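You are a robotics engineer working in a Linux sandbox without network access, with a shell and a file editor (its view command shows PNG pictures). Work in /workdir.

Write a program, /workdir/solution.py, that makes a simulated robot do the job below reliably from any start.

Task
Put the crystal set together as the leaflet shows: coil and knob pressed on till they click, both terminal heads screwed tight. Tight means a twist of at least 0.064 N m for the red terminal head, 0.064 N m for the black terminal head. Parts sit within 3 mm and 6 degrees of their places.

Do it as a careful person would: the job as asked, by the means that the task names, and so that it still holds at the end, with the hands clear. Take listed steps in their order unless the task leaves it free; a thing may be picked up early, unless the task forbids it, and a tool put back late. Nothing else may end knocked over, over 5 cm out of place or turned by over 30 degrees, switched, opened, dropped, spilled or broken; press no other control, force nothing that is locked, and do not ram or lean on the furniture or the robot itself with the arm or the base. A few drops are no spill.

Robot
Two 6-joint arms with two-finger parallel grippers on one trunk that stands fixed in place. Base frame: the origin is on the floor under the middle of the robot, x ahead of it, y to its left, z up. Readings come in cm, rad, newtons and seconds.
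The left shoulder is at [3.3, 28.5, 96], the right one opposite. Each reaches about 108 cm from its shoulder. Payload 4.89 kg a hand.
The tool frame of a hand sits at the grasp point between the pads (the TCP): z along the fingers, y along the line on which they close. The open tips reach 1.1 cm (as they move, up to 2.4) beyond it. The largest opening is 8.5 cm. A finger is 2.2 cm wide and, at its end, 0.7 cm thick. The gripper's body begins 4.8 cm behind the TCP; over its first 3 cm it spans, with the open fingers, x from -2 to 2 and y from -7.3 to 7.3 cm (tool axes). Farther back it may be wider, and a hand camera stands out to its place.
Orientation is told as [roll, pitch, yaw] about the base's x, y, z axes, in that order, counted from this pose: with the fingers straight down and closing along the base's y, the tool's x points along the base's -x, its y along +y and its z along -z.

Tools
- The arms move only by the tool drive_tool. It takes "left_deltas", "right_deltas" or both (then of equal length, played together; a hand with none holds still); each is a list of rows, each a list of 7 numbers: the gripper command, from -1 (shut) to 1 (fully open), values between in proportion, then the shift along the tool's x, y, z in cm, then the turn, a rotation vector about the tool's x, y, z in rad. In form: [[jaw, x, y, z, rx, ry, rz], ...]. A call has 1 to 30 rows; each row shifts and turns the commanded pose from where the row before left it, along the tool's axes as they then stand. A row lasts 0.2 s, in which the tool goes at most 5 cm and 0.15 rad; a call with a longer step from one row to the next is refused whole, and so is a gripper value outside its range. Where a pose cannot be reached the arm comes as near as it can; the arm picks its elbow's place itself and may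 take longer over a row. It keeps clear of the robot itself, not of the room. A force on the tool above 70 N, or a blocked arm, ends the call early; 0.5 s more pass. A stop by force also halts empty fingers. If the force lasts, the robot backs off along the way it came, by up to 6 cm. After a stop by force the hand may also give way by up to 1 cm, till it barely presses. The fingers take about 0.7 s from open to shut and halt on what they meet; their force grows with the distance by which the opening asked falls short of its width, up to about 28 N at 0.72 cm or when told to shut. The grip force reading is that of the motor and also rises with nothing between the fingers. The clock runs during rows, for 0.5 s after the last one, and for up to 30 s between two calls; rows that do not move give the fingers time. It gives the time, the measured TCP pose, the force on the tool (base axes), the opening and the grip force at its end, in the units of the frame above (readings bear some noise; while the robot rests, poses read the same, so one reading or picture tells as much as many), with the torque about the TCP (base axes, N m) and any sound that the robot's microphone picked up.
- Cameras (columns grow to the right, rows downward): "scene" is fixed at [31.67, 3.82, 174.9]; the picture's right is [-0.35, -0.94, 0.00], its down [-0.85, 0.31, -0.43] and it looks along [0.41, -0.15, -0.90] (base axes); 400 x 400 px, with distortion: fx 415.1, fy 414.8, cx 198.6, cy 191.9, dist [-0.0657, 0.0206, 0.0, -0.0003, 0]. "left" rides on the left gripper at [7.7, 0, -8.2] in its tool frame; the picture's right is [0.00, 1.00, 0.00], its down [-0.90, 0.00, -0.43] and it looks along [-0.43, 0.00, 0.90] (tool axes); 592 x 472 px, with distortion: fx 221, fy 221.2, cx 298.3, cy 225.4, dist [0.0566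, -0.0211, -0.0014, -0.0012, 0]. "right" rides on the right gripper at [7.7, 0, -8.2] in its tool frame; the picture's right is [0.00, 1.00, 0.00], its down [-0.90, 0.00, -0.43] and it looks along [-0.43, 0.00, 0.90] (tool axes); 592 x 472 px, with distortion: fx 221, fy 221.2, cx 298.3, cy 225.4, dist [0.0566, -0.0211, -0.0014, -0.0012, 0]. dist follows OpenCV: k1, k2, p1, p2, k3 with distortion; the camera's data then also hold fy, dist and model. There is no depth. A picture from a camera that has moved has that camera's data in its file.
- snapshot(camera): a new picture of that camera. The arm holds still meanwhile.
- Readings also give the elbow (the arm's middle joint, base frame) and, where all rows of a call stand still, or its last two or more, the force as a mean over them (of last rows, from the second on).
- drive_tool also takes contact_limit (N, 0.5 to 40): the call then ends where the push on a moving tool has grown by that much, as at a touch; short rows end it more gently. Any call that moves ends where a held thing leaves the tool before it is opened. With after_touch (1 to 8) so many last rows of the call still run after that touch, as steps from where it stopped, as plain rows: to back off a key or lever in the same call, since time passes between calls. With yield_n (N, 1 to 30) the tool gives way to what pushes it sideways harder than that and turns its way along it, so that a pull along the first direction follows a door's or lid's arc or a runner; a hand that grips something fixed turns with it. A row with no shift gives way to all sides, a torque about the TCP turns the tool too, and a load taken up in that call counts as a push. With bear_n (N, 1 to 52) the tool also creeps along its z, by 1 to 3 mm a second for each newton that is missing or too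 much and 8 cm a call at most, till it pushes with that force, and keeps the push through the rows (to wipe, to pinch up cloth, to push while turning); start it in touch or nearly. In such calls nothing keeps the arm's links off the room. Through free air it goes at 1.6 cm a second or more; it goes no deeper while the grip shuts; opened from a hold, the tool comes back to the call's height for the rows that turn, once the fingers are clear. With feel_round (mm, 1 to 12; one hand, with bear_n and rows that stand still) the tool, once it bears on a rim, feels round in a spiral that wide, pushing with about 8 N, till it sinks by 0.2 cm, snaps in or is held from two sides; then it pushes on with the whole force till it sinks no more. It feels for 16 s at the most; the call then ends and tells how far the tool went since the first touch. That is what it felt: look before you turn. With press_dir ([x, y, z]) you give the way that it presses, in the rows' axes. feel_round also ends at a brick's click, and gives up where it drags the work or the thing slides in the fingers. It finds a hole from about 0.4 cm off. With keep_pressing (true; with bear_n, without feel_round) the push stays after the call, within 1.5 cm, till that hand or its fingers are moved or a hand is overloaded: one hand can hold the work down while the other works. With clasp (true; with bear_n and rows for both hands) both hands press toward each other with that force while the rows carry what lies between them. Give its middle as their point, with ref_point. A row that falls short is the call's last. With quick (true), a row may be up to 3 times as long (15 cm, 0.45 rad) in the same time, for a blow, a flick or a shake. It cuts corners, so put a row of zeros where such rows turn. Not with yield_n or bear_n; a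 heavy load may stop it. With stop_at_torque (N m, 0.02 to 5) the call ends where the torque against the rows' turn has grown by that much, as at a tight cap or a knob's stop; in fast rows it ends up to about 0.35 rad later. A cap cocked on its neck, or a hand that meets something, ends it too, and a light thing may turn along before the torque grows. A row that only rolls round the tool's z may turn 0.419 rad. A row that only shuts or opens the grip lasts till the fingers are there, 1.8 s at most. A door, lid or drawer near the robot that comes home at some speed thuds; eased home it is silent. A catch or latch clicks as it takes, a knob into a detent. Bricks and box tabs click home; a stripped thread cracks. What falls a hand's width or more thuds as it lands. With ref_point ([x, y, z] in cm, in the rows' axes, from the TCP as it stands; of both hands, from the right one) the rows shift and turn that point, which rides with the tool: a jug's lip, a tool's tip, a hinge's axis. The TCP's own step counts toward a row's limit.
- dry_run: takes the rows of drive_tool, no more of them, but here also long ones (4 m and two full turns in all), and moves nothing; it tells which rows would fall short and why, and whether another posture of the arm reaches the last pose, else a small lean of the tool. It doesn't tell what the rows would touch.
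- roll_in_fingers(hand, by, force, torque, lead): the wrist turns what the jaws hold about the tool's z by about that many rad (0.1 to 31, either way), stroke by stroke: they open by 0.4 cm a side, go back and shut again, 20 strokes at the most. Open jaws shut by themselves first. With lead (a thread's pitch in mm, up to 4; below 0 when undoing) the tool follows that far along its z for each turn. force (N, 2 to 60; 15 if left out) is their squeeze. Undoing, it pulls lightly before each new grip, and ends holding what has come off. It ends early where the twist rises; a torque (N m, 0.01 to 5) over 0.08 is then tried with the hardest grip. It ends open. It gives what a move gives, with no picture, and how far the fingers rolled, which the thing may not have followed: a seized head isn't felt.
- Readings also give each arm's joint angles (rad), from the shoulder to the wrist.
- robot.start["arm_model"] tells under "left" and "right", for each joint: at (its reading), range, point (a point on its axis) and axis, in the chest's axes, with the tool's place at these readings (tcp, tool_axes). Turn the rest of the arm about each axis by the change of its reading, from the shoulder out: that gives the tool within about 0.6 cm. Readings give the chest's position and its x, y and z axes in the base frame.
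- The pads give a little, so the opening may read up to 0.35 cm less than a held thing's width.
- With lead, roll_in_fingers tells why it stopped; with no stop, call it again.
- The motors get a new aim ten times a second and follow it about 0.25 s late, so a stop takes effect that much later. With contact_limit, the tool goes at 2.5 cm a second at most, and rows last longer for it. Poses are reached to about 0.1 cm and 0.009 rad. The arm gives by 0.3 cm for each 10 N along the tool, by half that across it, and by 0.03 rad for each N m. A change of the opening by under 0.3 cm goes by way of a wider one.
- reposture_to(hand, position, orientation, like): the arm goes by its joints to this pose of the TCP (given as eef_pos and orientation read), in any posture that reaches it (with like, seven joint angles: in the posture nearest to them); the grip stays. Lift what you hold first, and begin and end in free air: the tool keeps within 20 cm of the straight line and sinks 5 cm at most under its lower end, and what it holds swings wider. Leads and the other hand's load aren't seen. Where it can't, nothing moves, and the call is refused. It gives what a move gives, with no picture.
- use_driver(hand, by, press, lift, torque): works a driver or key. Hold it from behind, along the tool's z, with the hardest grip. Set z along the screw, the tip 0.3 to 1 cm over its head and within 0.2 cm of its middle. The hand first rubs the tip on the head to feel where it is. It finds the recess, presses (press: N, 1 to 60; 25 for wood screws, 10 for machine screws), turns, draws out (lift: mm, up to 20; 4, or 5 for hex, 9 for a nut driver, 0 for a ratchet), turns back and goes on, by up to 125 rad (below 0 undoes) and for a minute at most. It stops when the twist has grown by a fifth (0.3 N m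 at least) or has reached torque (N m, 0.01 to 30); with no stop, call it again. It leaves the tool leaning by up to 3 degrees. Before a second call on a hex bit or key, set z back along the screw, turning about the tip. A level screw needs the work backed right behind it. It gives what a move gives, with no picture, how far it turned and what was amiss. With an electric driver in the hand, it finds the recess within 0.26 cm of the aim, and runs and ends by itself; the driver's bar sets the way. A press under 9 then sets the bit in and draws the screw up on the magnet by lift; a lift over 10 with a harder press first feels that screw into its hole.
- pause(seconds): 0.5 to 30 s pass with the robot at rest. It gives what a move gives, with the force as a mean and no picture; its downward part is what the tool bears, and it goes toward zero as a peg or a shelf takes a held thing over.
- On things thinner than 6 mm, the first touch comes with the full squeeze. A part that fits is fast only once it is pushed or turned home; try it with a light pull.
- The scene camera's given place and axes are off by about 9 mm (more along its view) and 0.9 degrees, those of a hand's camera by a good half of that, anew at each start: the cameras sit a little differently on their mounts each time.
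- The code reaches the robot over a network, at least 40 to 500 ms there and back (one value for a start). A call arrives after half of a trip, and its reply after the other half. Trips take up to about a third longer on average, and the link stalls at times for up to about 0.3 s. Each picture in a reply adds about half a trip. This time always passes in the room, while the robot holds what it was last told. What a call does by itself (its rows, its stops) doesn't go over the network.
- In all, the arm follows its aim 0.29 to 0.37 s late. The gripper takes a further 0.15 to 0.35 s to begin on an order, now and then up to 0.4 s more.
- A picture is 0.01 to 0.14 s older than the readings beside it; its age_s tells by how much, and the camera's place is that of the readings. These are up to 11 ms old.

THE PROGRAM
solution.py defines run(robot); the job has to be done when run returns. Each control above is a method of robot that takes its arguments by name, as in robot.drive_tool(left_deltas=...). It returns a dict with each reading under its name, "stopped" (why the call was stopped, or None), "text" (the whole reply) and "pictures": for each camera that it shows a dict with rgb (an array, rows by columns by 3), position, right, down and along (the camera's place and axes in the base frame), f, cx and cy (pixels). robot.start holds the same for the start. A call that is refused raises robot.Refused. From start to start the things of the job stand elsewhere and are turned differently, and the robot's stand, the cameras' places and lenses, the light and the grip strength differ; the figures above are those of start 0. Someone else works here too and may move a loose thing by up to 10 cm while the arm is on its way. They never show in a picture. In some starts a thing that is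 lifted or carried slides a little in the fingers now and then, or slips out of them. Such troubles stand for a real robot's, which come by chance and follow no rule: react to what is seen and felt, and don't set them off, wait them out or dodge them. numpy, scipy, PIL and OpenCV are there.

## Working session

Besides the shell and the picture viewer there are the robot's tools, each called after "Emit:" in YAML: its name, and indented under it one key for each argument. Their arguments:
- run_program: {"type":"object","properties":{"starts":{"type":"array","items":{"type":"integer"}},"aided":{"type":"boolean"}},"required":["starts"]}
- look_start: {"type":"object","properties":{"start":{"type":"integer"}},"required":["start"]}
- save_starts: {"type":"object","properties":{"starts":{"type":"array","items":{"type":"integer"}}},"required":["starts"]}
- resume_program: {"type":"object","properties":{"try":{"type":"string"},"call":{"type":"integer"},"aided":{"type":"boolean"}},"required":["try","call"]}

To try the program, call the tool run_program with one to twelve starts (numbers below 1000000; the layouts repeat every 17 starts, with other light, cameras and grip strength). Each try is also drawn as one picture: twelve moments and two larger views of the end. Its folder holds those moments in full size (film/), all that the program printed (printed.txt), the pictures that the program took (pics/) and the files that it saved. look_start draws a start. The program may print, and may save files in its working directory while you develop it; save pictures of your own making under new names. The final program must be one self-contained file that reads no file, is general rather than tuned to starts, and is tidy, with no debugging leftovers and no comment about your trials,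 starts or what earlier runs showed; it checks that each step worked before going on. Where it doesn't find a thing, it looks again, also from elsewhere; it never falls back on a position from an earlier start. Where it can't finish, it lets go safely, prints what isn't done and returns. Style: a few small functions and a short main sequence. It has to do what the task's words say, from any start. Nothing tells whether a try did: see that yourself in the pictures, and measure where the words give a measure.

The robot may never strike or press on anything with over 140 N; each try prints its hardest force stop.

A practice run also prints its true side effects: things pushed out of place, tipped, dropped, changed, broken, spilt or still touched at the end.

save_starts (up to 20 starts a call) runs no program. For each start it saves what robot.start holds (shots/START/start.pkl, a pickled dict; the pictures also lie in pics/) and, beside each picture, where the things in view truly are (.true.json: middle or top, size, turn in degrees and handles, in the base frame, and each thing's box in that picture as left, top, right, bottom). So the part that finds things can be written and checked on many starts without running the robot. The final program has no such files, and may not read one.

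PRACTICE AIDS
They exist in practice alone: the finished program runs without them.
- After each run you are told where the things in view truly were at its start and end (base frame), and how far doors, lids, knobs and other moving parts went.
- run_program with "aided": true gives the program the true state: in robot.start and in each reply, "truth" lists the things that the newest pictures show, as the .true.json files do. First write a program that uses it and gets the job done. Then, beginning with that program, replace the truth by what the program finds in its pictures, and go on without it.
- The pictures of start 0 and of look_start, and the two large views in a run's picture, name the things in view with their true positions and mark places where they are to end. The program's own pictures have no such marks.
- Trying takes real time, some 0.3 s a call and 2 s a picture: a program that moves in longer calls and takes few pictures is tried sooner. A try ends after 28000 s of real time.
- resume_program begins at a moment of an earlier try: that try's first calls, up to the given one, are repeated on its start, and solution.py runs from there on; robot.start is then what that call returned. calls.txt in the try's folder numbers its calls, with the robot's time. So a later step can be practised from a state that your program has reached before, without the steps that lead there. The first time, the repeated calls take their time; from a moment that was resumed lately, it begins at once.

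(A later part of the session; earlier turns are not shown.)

```bash
cd /workdir; sed -n 1,520p solution.py
```

```text
"""Puts the crystal set together in the leaflet's order. Lengths are in cm, angles in rad."""
import copy
import math
import re
from collections import namedtuple
from contextlib import suppress
from dataclasses import dataclass
from functools import lru_cache
from itertools import product
from operator import itemgetter

import cv2
import numpy as np
from scipy import ndimage
from scipy.spatial.transform import Rotation

UP = np.array([0.0, 0.0, 1.0])
FINGERS_DOWN = np.diag([-1.0, 1.0, -1.0])


class Trouble(Exception):
    """A step did not work out."""


# ---------------------------------------------------------------- poses

def turn(axis, angle):
    """Rotation matrix about the x, y or z axis."""
    c, s = math.cos(angle), math.sin(angle)
    return np.array({"x": [[1, 0, 0], [0, c, -s], [0, s, c]], "y": [[c, 0, s], [0, 1, 0], [-s, 0, c]],
                     "z": [[c, -s, 0], [s, c, 0], [0, 0, 1]]}[axis], float)


def spin(vector):
    return Rotation.from_rotvec(vector).as_matrix()


def unit(v):
    return v / np.maximum(np.linalg.norm(v, axis=-1, keepdims=True), 1e-9)


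def wrap(angle):
    return (angle + np.pi) % (2 * np.pi) - np.pi


def tool_axes(yaw, lean=0.0, roll=0.0):
    """Tool orientation; a positive lean points the fingers along the yaw and lowers the camera."""
    return turn("z", yaw) @ turn("y", -lean) @ turn("x", roll) @ FINGERS_DOWN


def tool_angles(R):
    """Yaw, lean and roll of a tool orientation."""
    M = R @ FINGERS_DOWN
    return np.array([math.atan2(M[1, 0], M[0, 0]), math.asin(np.clip(M[2, 0], -1, 1)), math.atan2(M[2, 1], M[2, 2])])


class Pose:
    """A rigid frame: origin p and axes R (columns)."""

    def __init__(self, p, R=np.eye(3)):
        self.p, self.R = np.array(p, float), R

    def __matmul__(self, other):
        return Pose(self.p + self.R @ other.p, self.R @ other.R)

    def inverse(self):
        return Pose(-self.R.T @ self.p, self.R.T)

    def apply(self, points):
        return np.asarray(points, float) @ self.R.T + self.p

    def shifted(self, by):
        return Pose(self.p + by, self.R)

    def turned(self, angle):
        """The pose turned about its own z axis."""
        return Pose(self.p, self.R @ turn("z", angle))

    def step_to(self, other):
        """Shift and rotation vector to another pose, in this pose's axes."""
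        return np.r_[self.R.T @ (other.p - self.p), Rotation.from_matrix(self.R.T @ other.R).as_rotvec()]

    def stepped(self, step):
        return self @ Pose(step[:3], spin(step[3:]))

    @property
    def tilt(self):
        return math.acos(np.clip(self.R[2, 2], -1, 1))

    @property
    def yaw(self):
        return math.atan2(self.R[1, 0], self.R[0, 0])


# ---------------------------------------------------------------- the arms

SHOULDER = {"left": np.array([6.0, 42.0, 96.0]), "right": np.array([6.0, -42.0, 96.0])}
ARM_OFFSET = {"left": 13.4, "right": -13.4}
TOOL_LENGTH, WRIST_LINK, LONGEST_ARM, SHORTEST_ARM, WRIST_RANGE = 24.2, 10.0, 81.0, 24.0, 2.9
FULL_GAP = 8.5

Posture = namedtuple("Posture", "length wrist_angle sideways housings")


def posture(side, tool):
    """How the arm stands for a tool pose: stretch, angle of the last joint, sideways lean and the wrist's housings."""
    x, y, z = tool.R.T
    wrist = tool.p - TOOL_LENGTH * z - SHOULDER[side]
    heading = math.atan2(wrist[1], wrist[0]) + math.asin(ARM_OFFSET[side] / max(math.hypot(*wrist[:2]), 14.0))
    normal = np.array([-math.sin(heading), math.cos(heading), 0.0])
    link = np.array([-z[2] * normal[1], z[2] * normal[0], z[0] * normal[1] - z[1] * normal[0]])
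    link /= math.sqrt(link @ link) + 1e-9
    arm = wrist + ARM_OFFSET[side] * normal - WRIST_LINK * link
    housings = SHOULDER[side] + np.array([wrist, wrist - WRIST_LINK * link, arm])
    return Posture(math.sqrt(arm @ arm), math.atan2(-link @ y, -link @ x), abs(z @ normal), housings)


def reaches(side, tool):
    arm = posture(side, tool)
    return SHORTEST_ARM < arm.length < LONGEST_ARM and abs(arm.wrist_angle) < WRIST_RANGE and arm.sideways < 0.85


def within_reach(side, tool):
    """The same pose, drawn toward the shoulder or away from it as far as the arm's length asks."""
    inward = unit((SHOULDER[side] - tool.p) * [1, 1, 0])
    for _ in range(4):
        length = posture(side, tool).length
        excess = length - np.clip(length, SHORTEST_ARM, LONGEST_ARM)
        if abs(excess) < 0.1:
            break
        tool = tool.shifted(inward * excess)
    return tool


def line(start, end, step=4.5):
    """Evenly spaced poses that lead straight from start to end."""
    move = start.step_to(end)
    count = max(1, math.ceil(np.linalg.norm(move[:3]) / step), math.ceil(np.linalg.norm(move[3:]) / 0.14))
    return [start.stepped(move * (i + 1) / count) for i in range(count)]


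def sweep(side, start, end, step=4.0):
    """Like line, but the wrist turns the way round that its joint allows and all stays within reach."""
    first = tool_angles(start.R)
    change = tool_angles(end.R) - first
    wrist_turn = posture(side, end).wrist_angle - posture(side, start).wrist_angle
    change[0] = wrist_turn + wrap(change[0] - wrist_turn)
    count = max(1, math.ceil(np.linalg.norm(end.p - start.p) / step), math.ceil(np.linalg.norm(change) / 0.13))
    shares = np.arange(1, count + 1) / count
    poses = [within_reach(side, Pose(start.p + (end.p - start.p) * share, tool_axes(*(first + change * share))))
             for share in shares]
    return [pose for a, b in zip([start] + poses, poses) for pose in line(a, b, step + 0.5)]


class Arm:
    """One arm with its gripper. It keeps track of the commanded pose, from which all rows count."""

    def __init__(self, robot, side):
        self.robot, self.side, self.reply = robot, side, robot.start
        self.aim, self.gap_asked, self.agreeing, self.clicks = self.tool, FULL_GAP, 1, 0

    def read(self, name):
        return self.reply[f"{self.side}_{name}"]

    @property
    def tool(self):
        roll, pitch, yaw = self.read("orientation")
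        return Pose(self.read("eef_pos"), tool_axes(yaw, -pitch, roll))

    @property
    def gap(self):
        return self.read("finger_gap")

    def drive(self, poses, gap=None, touching=False, **options):
        """Plays one row for each pose. Returns whether the robot stopped early."""
        self.gap_asked = self.gap_asked if gap is None else gap
        jaw = float(np.clip(2 * self.gap_asked / FULL_GAP - 1, -1, 1))
        steps = [a.step_to(b) for a, b in zip([self.aim] + poses, poses)]
        rows = [[jaw] + [round(float(v), 5) + 0.0 for v in step] for step in steps]
        stopped = any(self.play(rows[first:first + 30], options) for first in range(0, len(rows), 30))
        self.aim = poses[-1]
        if stopped or "bear_n" in options:
            self.aim, self.agreeing = self.tool, 0
        elif not touching:
            self.correct_aim()
        return stopped

    def play(self, rows, options):
        try:
            self.reply = self.robot.drive_tool(**{f"{self.side}_deltas": rows}, **options)
        except self.robot.Refused as refusal:
            self.aim = self.tool
            raise Trouble(f"a move was refused ({refusal})") from None
        self.clicks += len(re.findall("snap|click", " ".join(re.findall("heard:.*", self.reply["text"]))))
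        return bool(self.reply["stopped"])

    def correct_aim(self):
        """In free air the readings tell the commanded pose; those that agree with it are averaged."""
        miss = self.aim.step_to(self.tool)
        self.agreeing = 1 if np.linalg.norm(miss[:3]) > 0.15 else min(self.agreeing + 1, 3)
        turned_away = np.linalg.norm(miss[3:]) > 0.015
        self.aim = self.tool if turned_away else self.aim.stepped(miss * [1, 1, 1, 0, 0, 0] / self.agreeing)

    def go(self, goal, step=4.5, still=0, **options):
        return self.drive(line(self.aim, goal, step) + [goal] * still, **options)

    def set_gap(self, gap):
        self.drive([self.aim], gap=gap, touching=True)

    def rise(self, height):
        self.go(within_reach(self.side, self.aim.shifted(UP * height)), step=1.0)

    def press(self, force, poses, **options):
        self.drive(poses, bear_n=force, press_dir=(self.aim.R.T @ -UP).tolist(), **options)

    def twist(self, point):
        """The torque on the hand about the vertical through a point, in N m."""
        return self.read("wrist_torque")[2] + np.cross(self.tool.p - point, self.read("force"))[2] / 100


# ---------------------------------------------------------------- pictures

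HAND_CAMERA = Pose([7.7, 0.0, -8.2], turn("y", -0.444) @ turn("z", np.pi / 2))


def tip_length(gap):
    """How far the finger tips reach beyond the TCP."""
    return math.sqrt(5.7 ** 2 - (gap / 2 - 0.6) ** 2) - 3.27


class View:
    """A picture with its camera. All views of a camera share one correction of how it is mounted."""

    def __init__(self, picture, mount, gap=None):
        self.image = balanced(cv2.GaussianBlur(picture["rgb"].astype(np.float32), (0, 0), 0.5))
        axes = np.array([picture["right"], picture["down"], picture["along"]]).T
        self.given = Pose(picture["position"], Rotation.from_matrix(axes).as_matrix())
        self.focus = np.array([picture["f"], picture.get("fy", picture["f"])])
        self.middle = np.array([picture["cx"], picture["cy"]])
        self.distortion = picture.get("dist", np.zeros(5))
        self.mount, self.gap = mount, gap

    @property
    def camera(self):
        return self.given.stepped(self.mount)

    @property
    def tool(self):
        return self.given @ HAND_CAMERA.inverse()

    def within(self, frame):
        """The same view, for points that are told in another frame."""
        view = copy.copy(self)
        view.given = frame.inverse() @ self.given
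        return view

    def project(self, points):
        """Pixels of points in the base frame; those far outside the view get pixels outside the picture."""
        q = self.camera.inverse().apply(points)
        x, y = np.moveaxis(np.clip(q[..., :2] / np.maximum(q[..., 2:], 1e-3), -1.5, 1.5), -1, 0)
        k1, k2, p1, p2, k3 = self.distortion
        r2 = x * x + y * y
        gain = np.where(q[..., 2] > 0, 1 + r2 * (k1 + r2 * (k2 + r2 * k3)), 1e3)
        bent = [x * gain + 2 * p1 * x * y + p2 * (r2 + 2 * x * x), y * gain + p1 * (r2 + 2 * y * y) + 2 * p2 * x * y]
        return np.stack(bent, -1) * self.focus + self.middle

    def shows(self, pixels):
        """Which pixels lie in the picture and not on the hand's own fingers."""
        column, row = pixels[..., 0], pixels[..., 1]
        height, width = self.image.shape[:2]
        inside = (column > 2) & (column < width - 3) & (row > 2) & (row < height - 3)
        if self.gap is None:
            return inside
        tip, half = tip_length(self.gap), self.gap / 2
        corners = [[1.1, -half, tip], [1.1, half, tip], [-1.1, -half, tip], [-1.1, half, tip]]
        near_left, near_right, far_left, far_right = self.project(self.tool.apply(corners))
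        between = (column > far_left[0] + 3) & (column < far_right[0] - 3) & (row < 390)
        return inside & (between | (row < min(near_left[1], near_right[1]) - 4))

    def colours(self, pixels):
        flat = pixels.reshape(-1, pixels.shape[-2], 2).astype(np.float32)
        return cv2.remap(self.image, flat, None, cv2.INTER_LINEAR).reshape(*pixels.shape[:-1], 3)


def grid(xs, ys, z):
    x, y = np.meshgrid(xs, ys)
    return np.stack([x, y, np.full_like(x, z, float)], -1)


def hsv(colours):
    """Hue in degrees, saturation and value from 0 to 1."""
    flat = (np.asarray(colours, np.float32) / 255).reshape(1, -1, 3)
    return np.moveaxis(cv2.cvtColor(flat, cv2.COLOR_RGB2HSV).reshape(np.shape(colours)), -1, 0)


def tint(hue_from, hue_to, saturations=(0, 1), values=(0, 1)):
    """A test for colours within these ranges of hue, saturation and value. The hue of a near grey does not count."""
    def test(colours):
        hue, saturation, value = hsv(colours)
        right_hue = ((hue - hue_from) % 360 <= hue_to - hue_from) | (saturation < 0.12)
        return right_hue & (saturation == saturation.clip(*saturations)) & (value == value.clip(*values))
    return test


TEAL, BOARD_COLOUR = tint(135, 192, (0.25, 1), (0.12, 1)), np.array([88, 160, 146], np.float32)


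def balanced(image):
    """Takes out the cast of the light and the camera, going by the teal board if enough of it shows."""
    board = image[TEAL(image)]
    return (image * BOARD_COLOUR / np.median(board, 0)).clip(0, 255) if board.size > 0.03 * image.size else image


def mean_over(views, points, measure):
    """The mean of measure(colours) at each point, over the views that show it."""
    total, count = 0.0, 0.0
    for view in views:
        pixels = view.project(points)
        seen = view.shows(pixels)
        total, count = total + seen * measure(view.colours(pixels)), count + seen
    return total / np.maximum(count, 1)


# ---------------------------------------------------------------- fitting shapes to pictures

def ring(radius, z, x=0.0, y=0.0):
    """Points on a level circle, each followed by the circle's direction there."""
    angle = np.linspace(0, 2 * np.pi, int(np.clip(radius * 24, 10, 48)), endpoint=False)
    c, s = np.cos(angle), np.sin(angle)
    return np.c_[x + radius * c, y + radius * s, z + 0 * c, -s, c, 0 * c]


def segment(start, end):
    start, end = np.array(start, float), np.array(end, float)
    count = int(np.clip(np.linalg.norm(end - start) * 4, 1, 24))
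    shares = 0.04 + 0.92 * (np.arange(count)[:, None] + 0.5) / count
    return np.c_[start + shares * (end - start), np.tile(unit(end - start), (count, 1))]


def rectangle(half_x, half_y, z, x=0.0, y=0.0):
    corners = [(x + i * half_x, y + j * half_y, z) for i, j in ((-1, -1), (1, -1), (1, 1), (-1, 1))]
    return np.vstack([segment(a, b) for a, b in zip(corners, corners[1:] + corners[:1])])


class Shape:
    """A solid of revolution, given as (radius, height) corners of its side, and further edges on it."""

    def __init__(self, side=(), marks=(), glass=False, frame=Pose([0, 0, 0])):
        self.side, self.glass, self.frame = np.reshape(side, (-1, 2)), glass, frame
        rims = [ring(radius, z) for radius, z in self.side if radius > 0.2]
        self.sharp = np.vstack(rims + list(marks))

    def placed(self, pose):
        shape = copy.copy(self)
        shape.frame = pose @ self.frame
        return shape

    def hides(self, points, eye):
        """Which points have the solid between them and the eye."""
        if self.glass or not len(self.side):
            return np.zeros(len(points), bool)
        points, eye = self.frame.inverse().apply(points), self.frame.inverse().apply(eye)
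        rays = points[:, None] + unit(eye - points)[:, None] * np.geomspace(0.12, 12, 28)[:, None]
        radius = np.interp(rays[..., 2], self.side[:, 1], self.side[:, 0], left=0, right=0)
        return (np.hypot(rays[..., 0], rays[..., 1]) < radius - 0.004).any(1)

    def edges(self, eye):
        """The edges and outlines that show from the eye."""
        edges = [self.sharp]
        x, y, _ = self.frame.inverse().apply(eye)
        for (r0, z0), (r1, z1) in zip(self.side, self.side[1:]):
            if r0 == r1 and 0.2 < r0 < 0.5 * math.hypot(x, y):
                for angle in math.atan2(y, x) + np.array([-1, 1]) * math.acos(r0 / math.hypot(x, y)):
                    spot = r0 * math.cos(angle), r0 * math.sin(angle)
                    edges.append(segment((*spot, z0), (*spot, z1)))
        edges = np.vstack(edges)
        points, directions = self.frame.apply(edges[:, :3]), edges[:, 3:] @ self.frame.R.T
        seen = ~self.hides(points, eye)
        return points[seen], directions[seen]


def match_edges(view, shape, pose, window, cover=()):
    """Looks across each visible edge of the shape for the likeliest edge in the picture, up to window pixels away."""
    eye = view.camera.p
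    points, directions = shape.edges(pose.inverse().apply(eye))
    points, directions = pose.apply(points), directions @ pose.R.T
    seen = view.shows(view.project(points))
    for other, place in cover:
        seen &= ~other.hides(place.inverse().apply(points), place.inverse().apply(eye))
    points, directions = points[seen], directions[seen]
    if not len(points):
        return points, points, np.zeros(0), np.zeros(0)
    nudges = np.array([0 * points, directions, *(0 * points + np.eye(3)[:, None])])
    pixels, ahead, *nudged = view.project(points + 0.01 * nudges)
    along = unit(ahead - pixels)
    across = along[:, ::-1] * [1, -1]
    steps = np.arange(-window - 1, window + 1.01, 0.5)
    samples = pixels[:, None] + steps[:, None] * across[:, None]
    before, after = view.colours(samples - 0.6 * along[:, None]), view.colours(samples + 0.6 * along[:, None])
    profile = np.log(before + after + 60)
    slope = np.linalg.norm(profile[:, 2:] - profile[:, :-2], axis=2)
    sideways = np.linalg.norm(np.log((after + 30) / (before + 30)), axis=2)[:, 2:-2] / 1.2
    left, here, right = slope[:, :-2], slope[:, 1:-1], slope[:, 2:]
    strengths = (here - sideways).clip(0) * (here >= left) * (here >= right)
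    offsets = steps[2:-2] + 0.25 * (left - right) / np.minimum(left - 2 * here + right, -1e-6)
    best = np.arange(len(points)), np.argmax(np.sqrt(strengths) * np.exp(-(steps[2:-2] / window) ** 2), 1)
    gradients = 100 * ((np.array(nudged) - pixels) * across).sum(2).T
    return points, gradients, offsets[best].clip(-window, window), strengths[best]


def fit(shape, pose, views, freedom, windows, cover=(), mount_freedom=0.0):
    """Moves the pose until the shape's edges lie on those in the views.

    freedom tells how far it may be expected to shift along and turn about x, y and z of the base frame,
    mount_freedom the same for the mount of the one camera that took the views.
    """
    scale = np.r_[freedom, mount_freedom * np.array([1, 1, 1, 0.02, 0.02, 0.02])]
    moved = np.zeros(12)
    for window in windows:
        rows, misses, weights = [], [], []
        for view in views:
            points, gradients, offsets, strengths = match_edges(view, shape, pose, window, cover)
            camera = view.camera
            rows.append(np.c_[gradients, np.cross(points - pose.p, gradients),
                              -gradients @ view.given.R, -np.cross(points - camera.p, gradients) @ camera.R] * scale)
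            misses.append(offsets)
            weights.append(strengths ** 2 / (strengths ** 2 + 0.04 ** 2))
        rows, misses, weights = np.vstack(rows), np.concatenate(misses), np.concatenate(weights)
        step = np.zeros(12)
        for _ in range(4):
            trust = weights / (1 + ((misses - rows @ step) / (0.25 * window)) ** 2) / window ** 2
            step = np.linalg.solve(rows.T * trust @ rows + np.eye(12), rows.T @ (trust * misses) - moved)
        moved += step
        step *= scale
        pose = Pose(pose.p + step[:3], spin(step[3:6]) @ pose.R)
        views[0].mount += step[6:]
    return pose


def support(shape, pose, views, cover=()):
    """How well the views bear out the shape's edges, from 0 to 1."""
    _, _, offsets, strengths = map(np.concatenate, zip(*(match_edges(view, shape, pose, 1.5, cover) for view in views)))
    borne = strengths ** 2 / (strengths ** 2 + 0.03 ** 2) * np.exp(-(offsets / 0.9) ** 2)
    return borne.sum() / max(len(borne), 25)


# ---------------------------------------------------------------- the kit

TABLE_Z, BOARD_Z, PANEL_Z = 74.0, 75.1, 79.6
BOARD_HALF, BASE_HALF = np.array([28.0, 16.5]), np.array([9.5, 6.8])
SEAT, RED_POST, BLACK_POST, SHAFT, SOCKET = (-5.2, 1.8), (-6.8, -4.4), (6.8, -4.4), (0.8, -2.8), (3.78, 3.8)
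BOARD = Shape(marks=[rectangle(*BOARD_HALF, BOARD_Z)])
BASE = Shape(marks=[
    rectangle(*BASE_HALF, 79.15), rectangle(8.9, 6.2, PANEL_Z), rectangle(1.77, 0.98, 81.4, *SOCKET),
    ring(1.9, 79.9, *SEAT), ring(1.14, 80.6, *SEAT), ring(0.82, 80.6, *SEAT),
    ring(1.1, 80.0, *RED_POST), ring(1.1, 80.0, *BLACK_POST), ring(0.62, 80.27, *SHAFT),
    ring(0.23, 81.4, SOCKET[0] - 0.95, SOCKET[1]), ring(0.23, 81.4, SOCKET[0] + 0.95, SOCKET[1])])


@dataclass(eq=False)
class Part:
    """A loose part. Its frame has its origin at the foot and z pointing to the top."""
    name: str
    shape: Shape
    height: float
    rim: tuple              # radius and height of the circle by which it is sought
    colour: object          # test for its colour inside that circle
    width: float            # between the fingers
    band: tuple             # the heights between which it may be held
    home: tuple             # its foot's place on the base when it is put on
    depth: float            # how far it slides into its seat
    click_force: float = 0  # the push that makes it click
    holder: tuple = ()      # its foot's place on the board, if it needs a holder to stand
    rests: tuple = (np.pi / 2,)   # the tilts at which it can be laid down on the way to standing it up


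HEAD_SHAPE = Shape([(0.92, 0), (0.92, 1.42), (0.72, 1.63)], [ring(0.3, 0)])
PLUG_EDGES = np.vstack([rectangle(1.55, 0.67, z, y=-3.6) for z in (-0.74, 0.74)])
PIN_EDGES = np.vstack([segment((x, -4.3, 0), (x, -5.8, 0)) for x in (-1.15, -0.75, 0.75, 1.15)])
PLUG_CORNERS = np.vstack([segment((x, -4.23, -0.65), (x, -4.23, 0.65)) for x in (-1.52, 1.52)])
COIL_SHAPE = Shape([(2.98, -0.68), (2.98, 0.68)], [ring(1.68, -0.68), ring(1.68, 0.68), PLUG_EDGES[::2], PLUG_CORNERS],
                   frame=Pose([0, 0, 5.82], turn("x", np.pi / 2)))
PLUG_SHAPE = Shape(marks=[PLUG_EDGES, PIN_EDGES], frame=COIL_SHAPE.frame)
CAP_SHAPE = Shape([(0.05, 0), (0.05, 1.1), (1.2, 1.1), (1.2, 1.8), (1.6, 1.8), (1.6, 2.55), (0.65, 2.7), (0.65, 4.15)])
RED_HEAD = Part("red terminal head", HEAD_SHAPE, 1.6, (0.9, 1.4), tint(-20, 18, (0.25, 1)),
                1.87, (0, 1.42), (*RED_POST, 80.9), 0.6)
BLACK_HEAD = Part("black terminal head", HEAD_SHAPE, 1.6, (0.9, 1.4), tint(0, 360, (0, 0.45), (0, 0.45)),
                  1.87, (0, 1.42), (*BLACK_POST, 80.9), 0.6)
KNOB = Part("knob", Shape([(2.6, 0), (2.6, 0.15), (1.5, 0.47), (1.5, 1.9)]), 2.0, (2.6, 0.15),
            tint(20, 100, (0, 0.6), (0.3, 1)), 3.0, (0.47, 1.9), (*SHAFT, 80.3), 1.0, click_force=14, rests=(0.7, 2.13))
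CUP = Part("crystal cup", Shape([(0.68, 0), (0.68, 2.0), (0.39, 2.05), (0.1, 2.35)]), 2.35, (0.68, 2.0),
           tint(0, 360, (0, 0.35)), 1.4, (0, 2.0), (*SEAT, 79.7), 0.9)
TUBE = Part("glass tube", Shape([(1.55, 0), (1.55, 4.03)], [ring(1.3, 4.03)], glass=True), 4.0, (1.55, 4.03),
            tint(20, 230, (0, 0.7), (0.15, 1)), 3.09, (0, 4.0), (*SEAT, 79.9), 0.7)
CAP = Part("whisker cap", CAP_SHAPE, 4.2, (1.6, 2.5), tint(20, 65, (0.12, 1), (0.25, 1)),
           1.3, (2.7, 4.15), (*SEAT, 82.1), 0.7, holder=(-17.5, 4.1, 75.9), rests=(1.03, 2.11))
COIL = Part("coil", COIL_SHAPE, 8.8, (2.98, 0.0), tint(85, 140, (0.27, 1)),
            1.37, (7.5, 8.8), (*SOCKET, 79.9), 1.5, click_force=22, holder=(17.5, 5.15, 75.4))
HEADS, BRIMMED = (RED_HEAD, BLACK_HEAD), (KNOB, CAP)
LEAFLET_ORDER = (RED_HEAD, BLACK_HEAD, KNOB, CUP, TUBE, CAP, COIL)
THREAD_LENGTH, THREAD_TURN, RING_WIDTH, WALL_WIDTH = 0.5, 42.0, 5.97, 1.55


# ---------------------------------------------------------------- finding things

SLIDING = np.array([1.0, 1.0, 0.0, 0.0, 0.0, 0.1])
LOOSE = np.array([0.5, 0.5, 0.3, 0.3, 0.3, 0.3])
ROUGHLY, FINELY = (12, 9, 7, 5, 3), (4, 3, 2, 2, 1.5, 1.5)
CELL = 0.15
TURNS = np.arange(24) * np.pi / 12


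def best_overlay(evidence, points, template, yaws):
    """The most evidence that a template (a function of its own x and y) gathers, and its frame there."""
    reach = np.arange(-35, 36) * np.linalg.norm(points[0, 1] - points[0, 0])
    options = []
    for yaw in yaws:
        local = grid(reach, reach, 0) @ turn("z", yaw)
        kernel = template(local[..., 0], local[..., 1]).astype(np.float32)
        match = cv2.filter2D(evidence.astype(np.float32), -1, kernel, borderType=cv2.BORDER_CONSTANT)
```

```bash
cd /workdir; sed -n 520,1050p solution.py
```

```text
        match = cv2.filter2D(evidence.astype(np.float32), -1, kernel, borderType=cv2.BORDER_CONSTANT)
        options.append((match.max(), Pose(points.reshape(-1, 3)[match.argmax()] * [1, 1, 0], turn("z", yaw))))
    return max(options, key=itemgetter(0))


def find_board(views):
    """The teal board's frame, with y pointing away from the robot; None if too little of it shows."""
    points = grid(np.arange(10.0, 130.0), np.arange(-90.0, 90.0), BOARD_Z)
    teal = mean_over(views, points, TEAL) > 0.25
    area, board = best_overlay(teal, points, lambda x, y: (abs(x) < BOARD_HALF[0]) & (abs(y) < BOARD_HALF[1]),
                               np.arange(0, np.pi, 0.035))
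    if area < 0.45 * 4 * BOARD_HALF.prod():
        return None
    return board if board.R[:, 1] @ board.p > 0 else board.turned(np.pi)


def base_template(x, y):
    """Where the base shows wood, brass or red (above 0), and where not."""
    rim = np.maximum(abs(x) - BASE_HALF[0], abs(y) - BASE_HALF[1]) + 0.2
    spots = (np.hypot(x - SEAT[0], y - SEAT[1]) < 2) | (np.hypot(x - RED_POST[0], y - RED_POST[1]) < 1.3)
    return np.where((abs(rim) < 0.6) | spots, 1.0, -0.3 * (rim < 2))


def find_base(views, board):
    """A rough frame for the base, allowing for a camera that is off along its view; None if the base does not show."""
    points, options = grid(np.arange(-42, 42, 0.4), np.arange(-42, 42, 0.4), PANEL_Z) + board.p, []
    for depth in np.arange(-2.4, 2, 0.8):
        moved = [view.within(Pose(-depth * view.given.R[:, 2])) for view in views]
        warm = (beyond(board, BOARD_HALF, points) < 4) * mean_over(moved, points, tint(-20, 60, (0.4, 1), (0.15, 1)))
        options.append(best_overlay(warm, points, base_template, np.arange(0, 2 * np.pi, 0.06)))
    score, base = max(options, key=itemgetter(0))
    return base if score > 40 else None


def fit_base(rough, views, cover, mount_freedom):
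    """The base's pose and the mount of the views' camera that agree best with them, and how well."""
    def settle(guess, mount):
        views[0].mount[:] = mount
        base = fit(BASE, guess, views, SLIDING, (14, 10, 8, 6, 4, 3, 2, 1.5, 1.5), cover, mount_freedom)
        return support(BASE, base, views, cover), base, views[0].mount.copy()

    known = views[0].mount.copy()
    mounts = [known + [0, 0, depth, 0, 0, 0] for depth in ((0, -1.3, 1.3) if mount_freedom else (0,))]
    options = [settle(rough.shifted(shift).turned(turned), mount)
               for shift, turned, mount in product(around(1.0), (0.0, -0.08, 0.08), mounts)]
    best = settle(*max(options, key=itemgetter(0))[1:])
    views[0].mount[:] = known
    return best


def around(distance):
    return distance * np.array([[0, 0, 0], [1, 0, 0], [0, 1, 0], [-1, 0, 0], [0, -1, 0]])


def beyond(frame, half, points):
    """How far points lie outside a rectangle, seen from above."""
    return (abs(frame.inverse().apply(points)[..., :2]) - half).max(-1)


def roundness(picture, radius):
    """For each cell of a plan view: how much of a circle round it is an edge, less what straight edges explain."""
    picture = np.log(picture + 30)
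    dx, dy = (cv2.Sobel(picture, cv2.CV_32F, *order) / 8 for order in ((1, 0), (0, 1)))
    xx, xy, yy = (dx * dx).sum(2), (dx * dy).sum(2), (dy * dy).sum(2)
    total = one_sided = 0.0
    for angle in np.arange(8) * np.pi / 8:
        energy = ((xx - yy) * math.cos(2 * angle) + 2 * xy * math.sin(2 * angle)).clip(0)
        edge = cv2.dilate(energy / (energy + 0.04 ** 2), np.ones((2, 2)))
        shift = np.round(radius / CELL * np.array([math.sin(angle), math.cos(angle)])).astype(int)
        both_sides = np.roll(edge, shift, (0, 1)) + np.roll(edge, -shift, (0, 1))
        total, one_sided = total + both_sides, one_sided + both_sides * np.complex64(np.exp(2j * angle))
    return (total - abs(one_sided)) / 16


class SearchArea:
    """Points on and round the board, seen from above, and what is known of each."""

    def __init__(self, board, base):
        local = grid(np.arange(-35, 35, CELL), np.arange(-25, 22, CELL), 0)
        self.base, self.points = base, board.apply(local)
        on_top = [beyond(base, BASE_HALF, self.points) < 0, beyond(board, BOARD_HALF, self.points) < 0]
        self.floor = np.select(on_top, [PANEL_Z, BOARD_Z], TABLE_Z)
        self.chance = (1.6 - 0.15 * (abs(local[..., :2]) - BOARD_HALF + [2.5, 0]).clip(0).sum(-1)).clip(0, 1)

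    def likeness(self, part, views):
        """How much each point looks like the part standing there."""
        radius, height = part.rim[0], part.rim[1] + part.shape.frame.p[2]

        def measure(picture):
            share = cv2.blur(part.colour(picture).astype(np.float32), (int(1.4 * radius / CELL),) * 2)
            return 2 * share if part is COIL else share * roundness(picture, radius)

        heat = 0.0
        for floor, weight in ((PANEL_Z, 0.5), (BOARD_Z, 1.0), (TABLE_Z, 1.0)):
            foot = part.holder[2] if part.holder and floor == BOARD_Z else floor
            heat = heat + weight * (self.floor == floor) * mean_over(views, self.points + UP * (foot + height), measure)
        return cv2.GaussianBlur(heat, (0, 0), 1)

    def novelty(self, part, views, earlier):
        """How plainly each point shows something, best in the part's colour, that the earlier survey did not."""
        points = self.points + UP * (self.floor + 0.8)[..., None]
        with_base = beyond(self.base, BASE_HALF, points)[..., None] < 2
        earlier_points = np.where(with_base, (earlier.base @ self.base.inverse()).apply(points), points)
        total, count = 0.0, 0
        for now, then in zip(views, earlier.views):
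            pixels, earlier_pixels = now.project(points), then.project(earlier_points)
            picture, seen = now.colours(pixels), now.shows(pixels) & then.shows(earlier_pixels)
            backgrounds = cv2.blur(picture, (101, 1)), cv2.medianBlur(picture.astype(np.uint8), 61).astype(np.float32)
            change = np.min([contrast(picture, other) for other in (then.colours(earlier_pixels), *backgrounds)], 0)
            total = total + seen * change ** 2 / (change ** 2 + 0.2 ** 2) * (0.5 + 0.5 * part.colour(picture))
            count = count + seen
        return total / np.maximum(count, 2)

    def spots(self, part, views, earlier, taken, seats):
        """The likeliest spots for the part outside the blocks that are taken, and the seats, each with its merit."""
        flat = self.points.reshape(-1, 3)
        free = distances(flat, taken).min(1).reshape(self.floor.shape) > 0.3 if taken else True
        heat = self.likeness(part, views)
        if earlier:
            heat += 1.2 * cv2.GaussianBlur(self.novelty(part, views, earlier) * free, (0, 0), 0.5 * part.rim[0] / CELL)
        heat *= self.chance
        peaks = np.flatnonzero((heat == ndimage.maximum_filter(heat, 15)) & free)
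        at_seats = [np.linalg.norm(flat - seat.p, axis=1).argmin() for seat in seats]
        return [(heat.flat[i], flat[i]) for i in [*peaks[np.argsort(-heat.flat[peaks])][:7], *at_seats]]


def contrast(one, other):
    return cv2.blur(np.linalg.norm(np.log((one + 30) / (other + 30)), axis=-1), (3, 3))


def body(part):
    """Points on the outside of a part, in its own frame."""
    return np.vstack([part.shape.frame.apply(part.shape.sharp[:, :3]), [0, 0, 0]])


def middle(part, pose):
    return pose.apply([0, 0, part.shape.frame.p[2] or part.height / 2])


def resting(part, spot, floor, R=np.eye(3)):
    """The part with these axes, its middle over the spot and its lowest point on the floor."""
    pose = Pose([0, 0, 0], R)
    return Pose([*(spot - middle(part, pose))[:2], floor - pose.apply(body(part))[:, 2].min()], R)


def colour_share(part, pose, views):
    """The share of the part's upper face that shows no other colour than its own."""
    radius, height = part.rim
    points = (pose @ part.shape.frame).apply(ring(0.75 * radius, 0.9 * height if pose.tilt < 3 else 0.0)[:, :3])
    return 1 - mean_over(views, points, lambda colours: ~part.colour(colours)).mean()


def brightness(views, pose, radius, height):
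    return mean_over(views, pose.apply(ring(radius, height)[:, :3]), lambda colours: colours.max(-1)).mean()


def upturned(part, pose, views):
    """Whether the top of a standing head shows its dark bore, or that of the cup lacks the dark crystal."""
    if pose.tilt > 0.1:
        return False
    if part is CUP:
        return brightness(views, pose, 0.25, 2.05) > 0.82 * brightness(views, pose, 0.55, 2.05)
    return part in HEADS and brightness(views, pose, 0.1, 1.6) < 0.72 * brightness(views, pose, 0.55, 1.6)


def best_fit(part, guesses, views, freedom, cover, first_windows=ROUGHLY[2:]):
    """Fits each guessed pose, then the best ones more finely, then poses next to the very best."""
    def ranked(poses, windows):
        fits = [fit(part.shape, pose, views, freedom, windows, cover) for pose in poses]
        scored = [(support(part.shape, pose, views, cover), pose) for pose in fits]
        return sorted(scored, key=itemgetter(0), reverse=True)

    _, best = ranked([pose for _, pose in ranked(guesses, first_windows)[:4]], FINELY[1:])[0]
    return ranked([best.shifted(shift) for shift in around(0.4)], FINELY)[0]


def standing_pose(part, footings, views, cover):
    """Score and pose of the part if it stands upright, or upside down, near one of these frames."""
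    score, pose = best_fit(part, footings, views, SLIDING, cover)
    if upturned(part, pose, views):
        return best_fit(part, [resting(part, pose.p, pose.p[2], turn("x", np.pi))], views, SLIDING, cover)
    return score, pose


def fallen_coil(spot, views, cover):
    """Score and pose of the coil: its ring is tried at all slants where the views show green, its plug all round it."""
    steps, to_foot = np.arange(-7, 7, 0.3), COIL_SHAPE.frame.inverse()
    points = np.vstack([grid(steps, steps, z) for z in np.arange(TABLE_Z, 89, 0.3)]) + spot * [1, 1, 0]
    votes = sum(mean_over([view], points, COIL.colour) for view in views)
    centre = points[votes >= np.sort(votes, None)[-400]].mean(0)
    slants = [turn("z", yaw) @ turn("x", tilt) for yaw, tilt in product(TURNS[::2], (0.1, 0.5, 0.9, 1.35))]
    _, pose = best_fit(COIL, [Pose(centre, R) @ to_foot for R in slants], views, LOOSE, cover, ROUGHLY)
    poses = [(pose @ COIL_SHAPE.frame).turned(angle) @ to_foot for angle in np.arange(0, 2 * np.pi, 0.04)]
    pose = max(poses, key=lambda one: support(PLUG_SHAPE, one, views, [*cover, (COIL_SHAPE, one)]))
    return support(COIL_SHAPE, pose, views, cover), pose


def tumbled_fit(part, spot, floors, views, cover):
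    """The best fit from all the ways in which the part may lean or lie, round the spot and then round the find."""
    def guesses(centre, yaws):
        tilts = (0.3, 0.75, 1.2, np.pi / 2) + ((2.1, 3.0) if part in BRIMMED else ())
        return [resting(part, centre, floor, turn("z", yaw) @ turn("x", tilt))
                for floor, tilt, yaw in product(floors, tilts, yaws)]

    _, pose = best_fit(part, guesses(spot, TURNS[::2]), views, LOOSE, cover, ROUGHLY)
    return best_fit(part, [pose] + guesses(middle(part, pose), TURNS[1::2]), views, LOOSE, cover)


def fallen_pose(part, spot, floors, views, cover, last):
    """Score and pose of the part if it leans or lies near the spot. One that was last known to lie is sought so."""
    if part is COIL:
        return fallen_coil(spot, views, cover)
    if abs(last.tilt - np.pi / 2) < 0.01 and part not in BRIMMED:
        score, pose = best_fit(part, [last], views, LOOSE, cover)
    else:
        score, pose = tumbled_fit(part, spot, floors, views, cover)
    if part is CUP and pose.tilt > 1:
        both_ways = pose, pose @ Pose(UP * CUP.band[1], turn("x", np.pi))
        pose = min(both_ways, key=lambda one: brightness(views, one, 0.25, 2.15))
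    level = turn("z", math.atan2(pose.R[0, 2], -pose.R[1, 2]))
    if abs(pose.tilt - np.pi / 2) > 0.2 or part in BRIMMED:
        return score, Pose(pose.p, level @ turn("x", pose.tilt))
    lying = [resting(part, middle(part, pose), floor, level @ turn("x", np.pi / 2)) for floor in floors]
    return score, min(lying, key=lambda one: abs(one.p[2] - pose.p[2]))


def nearest_views(views, point, count=4):
    """The views that show the point, or else those nearest to it."""
    by_distance = sorted(views, key=lambda view: np.linalg.norm(view.camera.p - point))
    return sorted(by_distance, key=lambda view: not view.shows(view.project(point)))[:count]


# ---------------------------------------------------------------- keeping clear

Block = namedtuple("Block", "x y yaw half_x half_y top radius")


def block(frame, x, y, half_x, half_y, top, radius=0.0):
    """An upright box with rounded corners that reaches down to the floor."""
    return Block(*frame.apply([x, y, 0])[:2], frame.yaw, half_x, half_y, top, radius)


def surroundings(board):
    """Table, board and holders, and room left for whatever stands behind the board and at its ends."""
    blocks = [block(board, 0, 0, 90, 90, TABLE_Z), block(board, 0, 0, *BOARD_HALF, BOARD_Z),
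              block(board, *CAP.holder[:2], 0, 0, 77.7, 1.9), block(board, *COIL.holder[:2], 3.0, 1.3, 77.0)]
    blocks += [block(board, 0, y + 30, 90, 30, top) for y, top in ((18.5, 80), (22, 87), (26, 94), (30, 101))]
    return blocks + [block(board, x, 10, 30, 33, top) for x, top in ((-59.7, 79.5), (-66, 90), (59.2, 79))]


def base_blocks(base):
    studs = ((SEAT, 79.9, 1.9), (SEAT, 80.6, 1.15), (SHAFT, 81.3, 0.6), (RED_POST, 80.0, 1.1), (RED_POST, 81.5, 0.3),
             (BLACK_POST, 80.0, 1.1), (BLACK_POST, 81.5, 0.3))
    return [block(base, 0, 0, *BASE_HALF, PANEL_Z), block(base, *SOCKET, 1.8, 1.0, 81.4),
            *(block(base, *spot, 0, 0, top, radius) for spot, top, radius in studs)]


def part_block(part, pose):
    frame = Pose(middle(part, pose) * [1, 1, 0], turn("z", pose.yaw))
    half_x, half_y, top = abs((frame.inverse() @ pose).apply(body(part))).max(0)
    radius = min(half_x, half_y) if pose.tilt < 0.1 else 0.0
    return block(frame, 0, 0, half_x - radius, half_y - radius, top, radius)


def distances(points, blocks):
    """Distance of each point (rows) from each block (columns)."""
    x, y, yaw, half_x, half_y, top, radius = np.transpose(blocks)
    dx, dy, dz = points[:, :1] - x, points[:, 1:2] - y, points[:, 2:] - top
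    u = abs(dx * np.cos(yaw) + dy * np.sin(yaw)) - half_x
    v = abs(dy * np.cos(yaw) - dx * np.sin(yaw)) - half_y
    beside = np.hypot(u.clip(0), v.clip(0)) + np.maximum(u, v).clip(None, 0) - radius
    return np.hypot(beside.clip(0), dz.clip(0)) + np.maximum(beside, dz).clip(None, 0)


@lru_cache
def hand_shape(gap):
    """Points on the gripper and its camera in tool axes, each with the room that it must keep."""
    tip, half = tip_length(gap), gap / 2
    finger = [(half + y, tip - z) for y, z in ((0, 0), (0.7, 0), (1.35, 0.7), (0, 2), (1.35, 2))]
    links = [(half + 1.4, tip - 3.8), *np.linspace((half + 3.3, tip - 4.2), (7.4, -6.5), 4)]
    palm = [(0, -4.8), (1.5, -4.8), (3, -4.8), (4.5, -4.8), (7.4, -7.8), (7.4, -9)]
    camera_and_motor = [(6.7, -8.9), (8.6, -8.1), (10.2, -10.8), (-3.2, -8), (-5.6, -8)]
    outlines = (finger, 1.1, 0.05), (links, 1.6, 0.5), (palm, 2.0, 0.6)
    points = [(x * width, y, z, room) for outline, width, room in outlines for y, z in outline for x in (-1, 0, 1)]
    points += [(x, y, z, 0.8) for x, z in camera_and_motor for y in (0, 2)]
    points += [(0, 0, z, 4.7) for z in (-12, -16, -20)]
    return np.unique(np.vstack([points, np.multiply(points, [1, -1, 1, 1])]), axis=0)


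def clearances(side, tool, gap, blocks, load=()):
    """The room that hand, wrist and load (points in tool axes) have to spare at each block."""
    shape = hand_shape(gap)
    points = np.vstack([tool.apply(np.vstack([shape[:, :3], *load])), posture(side, tool).housings])
    margins = np.r_[shape[:, 3], np.zeros(len(load)), 7, 7, 7]
    return (distances(points, blocks) - margins[:, None]).min(0)


def route(side, start, goal, gap, blocks, load=()):
    """Poses that lead up, across and down, no higher than needed."""
    for level in np.arange(min(start.p[2], goal.p[2], 111), 112, 1.5):
        ends = [within_reach(side, pose.shifted(UP * max(level - pose.p[2], 0))) for pose in (start, goal)]
        across = sweep(side, *ends, step=1.5)
        if all(clearances(side, pose, gap, blocks, load).min() > 1.5 for pose in [ends[0]] + across):
            break
    legs = zip([start] + ends, ends + [goal])
    return [pose for a, b in legs if np.abs(a.step_to(b)).max() > 1e-4 for pose in sweep(side, a, b)] + [goal]


def hidden(target, tool, blocks):
    """Whether something stands between the hand's camera and the target."""
    sight = target + np.arange(3.0, 14)[:, None] * unit(tool.apply(HAND_CAMERA.p) - target)
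    return distances(sight, blocks).min() < 1.2


def viewpoint(side, target, yaw, slant, distance, gap, blocks):
    """A tool pose from which the hand's camera sees the target, from near that yaw, lean and distance."""
    options = []
    for turned, lean in product(np.arange(-3, 3.1, 0.3), np.arange(-0.45, 0.65, 0.15)):
        R = tool_axes(yaw + turned, lean)
        wanted = Pose(target - R @ (HAND_CAMERA.p + distance * unit(np.array([-0.3, 0, 1]))), R)
        tool = within_reach(side, wanted)
        if abs(posture(side, tool).wrist_angle) < WRIST_RANGE and clearances(side, tool, gap, blocks).min() > 1.5:
            cost = abs(turned) + 1.5 * abs(lean - slant) + 0.2 * np.linalg.norm(tool.p - wanted.p)
            options.append((cost + 1.5 * hidden(target, tool, blocks), tool))
    if not options:
        raise Trouble("there is no room to look")
    return min(options, key=itemgetter(0))[1]


# ---------------------------------------------------------------- choosing grips

HOVER, OPENING, RUN_UP, SLOW_TURN = 3.2, 1.2, 2.2, 0.7
LEANS = (0.0, 0.2, 0.4, 0.55, 0.7, -0.2, -0.4, -0.6, -0.8, -0.95)
FEW_LEANS, QUARTERS = (0.0, 0.35, 0.7, 0.95, -0.35, -0.7, -0.95), (np.pi / 2, -np.pi / 2)

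Grip = namedtuple("Grip", "cost tool width")
Move = namedtuple("Move", "cost side grip turned goal")


def grip_at(cost, height, R, width, beyond_axis=0.0, across=0.0):
    """A grip, in the part's frame, whose finger tips end that far beyond a point of the part's axis."""
    return Grip(cost, Pose(UP * height - R @ [across, 0, tip_length(width) - beyond_axis], R), width)


def round_grips(part):
    """Grips on a round part; the longer the line along which the pads touch it, the better."""
    low, high = part.band
    for lean, across, lift in product(LEANS, (0.55, 0.0, -0.4), (0.2, 0.5, 1.1, 1.5)):
        slant = abs(math.sin(lean))
        height = low + lift + (1.1 - across) * slant
        touch = min(high - height, (1.1 + across) / max(slant, 0.3))
        if touch > 0.35 and (lean or not across):
            yield grip_at(3 / touch, height, tool_axes(0, lean), part.width, across=across * np.sign(lean))


def coil_grips():
    """Grips on the faces of the coil's top or across its ring; one that lies flat is taken with the pads' corners."""
    centre = COIL_SHAPE.frame.p[2]
    for lean in LEANS:
        yield grip_at(0.0, 8.15, tool_axes(0, lean), COIL.width, beyond_axis=2.0)
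        for roll, deep in product((0.0, 0.25, -0.25, 0.5, -0.5), (1.2, 0.0)):
            yield grip_at(7.6 - 6 * deep, centre, tool_axes(np.pi / 2, lean, roll), RING_WIDTH, beyond_axis=deep)
        corner = (0.45 * math.cos(lean) - 1.1) * np.sign(lean)
        yield grip_at(6.0, centre, tool_axes(np.pi / 2, lean), RING_WIDTH, 0.45 * abs(math.sin(lean)), corner)


def flat_coil_grips():
    """Grips from one of the ring's faces, across the ring or on its wall, which stop short of what it lies on."""
    places = [(2.0, yaw, RING_WIDTH) for yaw in (0.0, 0.4, -0.4)]
    places += [(4.0, yaw, WALL_WIDTH) for yaw in np.linspace(-0.4, np.pi + 0.4, 10)]
    for (cost, yaw, width), lean, quarter in product(places, FEW_LEANS, QUARTERS):
        corner = math.copysign(1.1, lean)
        grip = grip_at(cost + abs(lean), -0.45, tool_axes(0, lean), width, across=corner)
        place = COIL_SHAPE.frame.turned(yaw) @ Pose([(RING_WIDTH - width) / 2, 0, 0]).turned(quarter)
        yield grip._replace(tool=place @ grip.tool.shifted([-corner * math.cos(2 * lean), 0, 0]))


def grips(part):
    """Grips from the side of the part's top, the best first."""
    return sorted(coil_grips() if part is COIL else round_grips(part), key=itemgetter(0))


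def laying_grips(part):
    """Grips from the side or from the foot, with which a part can only be laid down."""
    if part is COIL:
        return list(flat_coil_grips())
    if part in BRIMMED:
        return [grip_at(1.2 / deep, part.rim[1], tool_axes(0, lean), 2 * part.rim[0], deep)
                for deep, lean in product((0.6, 0.25), TURNS)]
    flip, deep = Pose(UP * part.height, turn("x", np.pi)), 0.3 * part.width
    crosswise = [grip_at(2.0, np.mean(part.band), tool_axes(0, lean), part.width, deep)
                 for lean in (np.pi / 2, 1.2, -1.2, 1.9)]
    lengthwise = [grip_at(5.0, part.height / 2, tool_axes(0, np.pi / 2) @ turn("z", quarter), part.height, deep, across)
                  for quarter, across in product(QUARTERS, (0.0, 0.5, -0.5))]
    return crosswise + [grip._replace(tool=flip @ grip.tool) for grip in grips(part)] + lengthwise


def turns(part):
    """The turns about its axis that leave a part as it is."""
    return (0.0, np.pi) if part is COIL else TURNS


def effort(side, tool, width, blocks):
    """How awkward it is to come down to this tool pose and work the fingers there; infinite if it cannot be done."""
    if tool.tilt < 1.8 or not reaches(side, tool.shifted(UP * HOVER)):
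        return np.inf
    arm, room = posture(side, tool), clearances(side, tool, width + OPENING, blocks)
    if room.min() < 0 or clearances(side, tool, width, blocks).min() < 0:
        return np.inf
    strain = 3 * (1 + tool.R[2, 2]) + 0.1 * abs(arm.wrist_angle) + 0.3 * max(arm.length - 77, 0)
    return strain + np.exp(-room / 0.5).sum() + 1.5 * hidden(tool.apply(2 * UP), tool.shifted(UP * HOVER), blocks)


def best_move(part, source, goals, ways, hands, blocks):
    """The easiest move to one of the goals with one of the ways to grip, or None. hands gives the cost of each."""
    best = Move(np.inf, None, None, None, None)
    for grip, side in product(ways, hands):
        cost = grip.cost + hands[side]
        if cost < best.cost:
            taking, turned = min((effort(side, source.turned(angle) @ grip.tool, grip.width, blocks), angle)
                                 for angle in turns(part))
            if cost + taking < best.cost:
                putting, goal = best_goal(side, grip, goals, blocks)
                best = min(best, Move(cost + taking + putting, side, grip, turned, goal), key=itemgetter(0))
    return best if best.side else None


def best_goal(side, grip, goals, blocks):
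    return min(((effort(side, goal @ grip.tool, grip.width, blocks), goal) for goal in goals), key=itemgetter(0))


def free_spots(part, near, board, blocks):
    """Three free spots of the board that both hands reach well."""
    spots = board.apply(grid(np.arange(-22, 23, 4.0), np.arange(-11.5, 10, 3.5), BOARD_Z).reshape(-1, 3))
    room = distances(spots, [one for one in blocks if one.top > BOARD_Z]).min(1) - part.rim[0]
    stretch = np.max([np.linalg.norm(spots - shoulder, axis=1) for shoulder in SHOULDER.values()], 0)
    merit = np.minimum(room, 6) - 0.15 * stretch.clip(88) - 0.05 * np.linalg.norm(spots - near, axis=1)
    return spots[np.argsort(-merit)[:3]]


def standing_goals(part, spots):
    return [resting(part, spot, BOARD_Z, turn("z", yaw)) for spot, yaw in product(spots, TURNS)]


def lying_goals(part, tilt, spots, onward, ways, hands, blocks):
    """Poses with this tilt; if there are any, only those from which one of the ways to grip leads to an onward goal."""
    leaning = turn("x" if part is COIL else "y", tilt)
    poses = [resting(part, spot, BOARD_Z, turn("z", yaw) @ leaning) for spot, yaw in product(spots, TURNS)]
    usable = [(side, grip) for side, grip in product(hands, ways)
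              if any(effort(side, goal @ grip.tool, grip.width, blocks) < 6 for goal in onward)]
    handy = [pose for pose in poses if any(effort(side, pose.turned(t) @ grip.tool, grip.width, blocks) < 6
                                           for (side, grip), t in product(usable, (0, np.pi)))]
    return [pose.turned(t) for pose, t in product(handy or poses, (0, np.pi))]


def slides(points, foot, blocks):
    """The shifts by which a body can slide without falling off anything, first those that give it the most room."""
    walls = [one for one in blocks if one.top > foot[2] + 0.3]

    def room(shift):
        return distances(points + shift, walls).min()

    shifts = [turn("z", heading) @ [length, 0, 0] for heading, length in product(TURNS, (3, 6, 9, 13))]
    free = [shift for shift in shifts if distances(foot + shift + around(2.0), blocks).min(1).max() < 0.3
            and all(room(shift * share) > min(room(0), 0) - 0.1 for share in np.linspace(0.1, 1, 10))]
    return sorted(free, key=lambda shift: 0.2 * np.linalg.norm(shift) - min(room(shift), 5))


def best_nudge(part, pose, hands, blocks):
    """For a cramped part: the hand, the pose behind it from which the shut fingers push, and the part's shift."""
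    points, with_part = pose.apply(body(part)), blocks + [part_block(part, pose)]
    foot = np.r_[middle(part, pose)[:2], points[:, 2].min()]
    pokes = [grip_at(0, 0.3 + 1.1 * abs(math.sin(lean)), tool_axes(yaw, lean), 0).tool
             for yaw, lean in product(TURNS, FEW_LEANS)]
    for aside, shift in product((0.0, 1.0, -1.0), slides(points, foot, blocks)):
        way = unit(shift)
        behind = foot - way * (((foot - points) @ way).max() + RUN_UP) + aside * np.cross(UP, way)
        options = [(effort(side, poke.shifted(behind), 0, with_part), side, poke.shifted(behind))
                   for side, poke in product(hands, pokes)]
        for cost, side, tool in sorted(options, key=itemgetter(0)):
            if cost < np.inf and all(effort(side, step, 0, blocks) < np.inf
                                     for step in line(tool, tool.shifted(shift + way), 1.5)):
                return side, tool, shift
    raise Trouble(f"no hand can take the {part.name}")


def best_strokes(head, pose, hands, blocks):
    """The hand, grip and range of angles with which a terminal head is turned in the longest strokes."""
    options = []
    angles = np.arange(0, 4 * np.pi, np.pi / 24)
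    for side, lean in product(hands, LEANS[:5]):
        grip = next(grip for grip in grips(head) if np.allclose(grip.tool.R, tool_axes(0, lean)))
        tools = [pose.turned(angle) @ grip.tool for angle in angles[:48]]
        free = [reaches(side, tool) and clearances(side, tool, grip.width + OPENING, blocks).min() > 0.4
                for tool in tools]
        for run_of_angles, in ndimage.find_objects(ndimage.label(free * 2)[0]):
            low, high = angles[run_of_angles][[0, -1]]
            if high - low > SLOW_TURN:
                options.append(((high - low - 0.3) * (1 - 0.2 * hands[side] - 0.5 * lean), side, grip, low, high))
    if not options:
        raise Trouble(f"no hand can turn the {head.name}")
    return max(options, key=itemgetter(0))[1:]


# ---------------------------------------------------------------- the robot at the table

PARKED = {"left": Pose([35, 52, 112], FINGERS_DOWN), "right": Pose([35, -52, 112], FINGERS_DOWN)}


class Cell:
    """The robot and what it knows of the things on the table. One arm works, the other stays parked."""

    def __init__(self, robot):
        self.robot = robot
        self.arms = {side: Arm(robot, side) for side in SHOULDER}
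        self.arm = self.arms["right"]
        self.mounts = {camera: np.zeros(6) for camera in ("scene", *SHOULDER)}
        self.calibrated = set()
        self.board = self.base = None
        self.loose = {}         # the last known pose of each part that is not yet in its place
        self.secured = set()    # the parts that the hand has felt home: seated, clicked or screwed tight
        self.fitted = []        # those that were then seen in their places
        self.misses = []        # parts and the spots from which they could not be put on
        self.surveys, self.first_survey = 0, None
        self.held = self.grip = None
        self.sitting = None     # the held part's pose in tool axes, as the camera showed it

    def home(self, part, screwed=False):
        screwed = part in HEADS and (screwed or part in self.secured)
        return self.base @ Pose(part.home - UP * THREAD_LENGTH * screwed)
```

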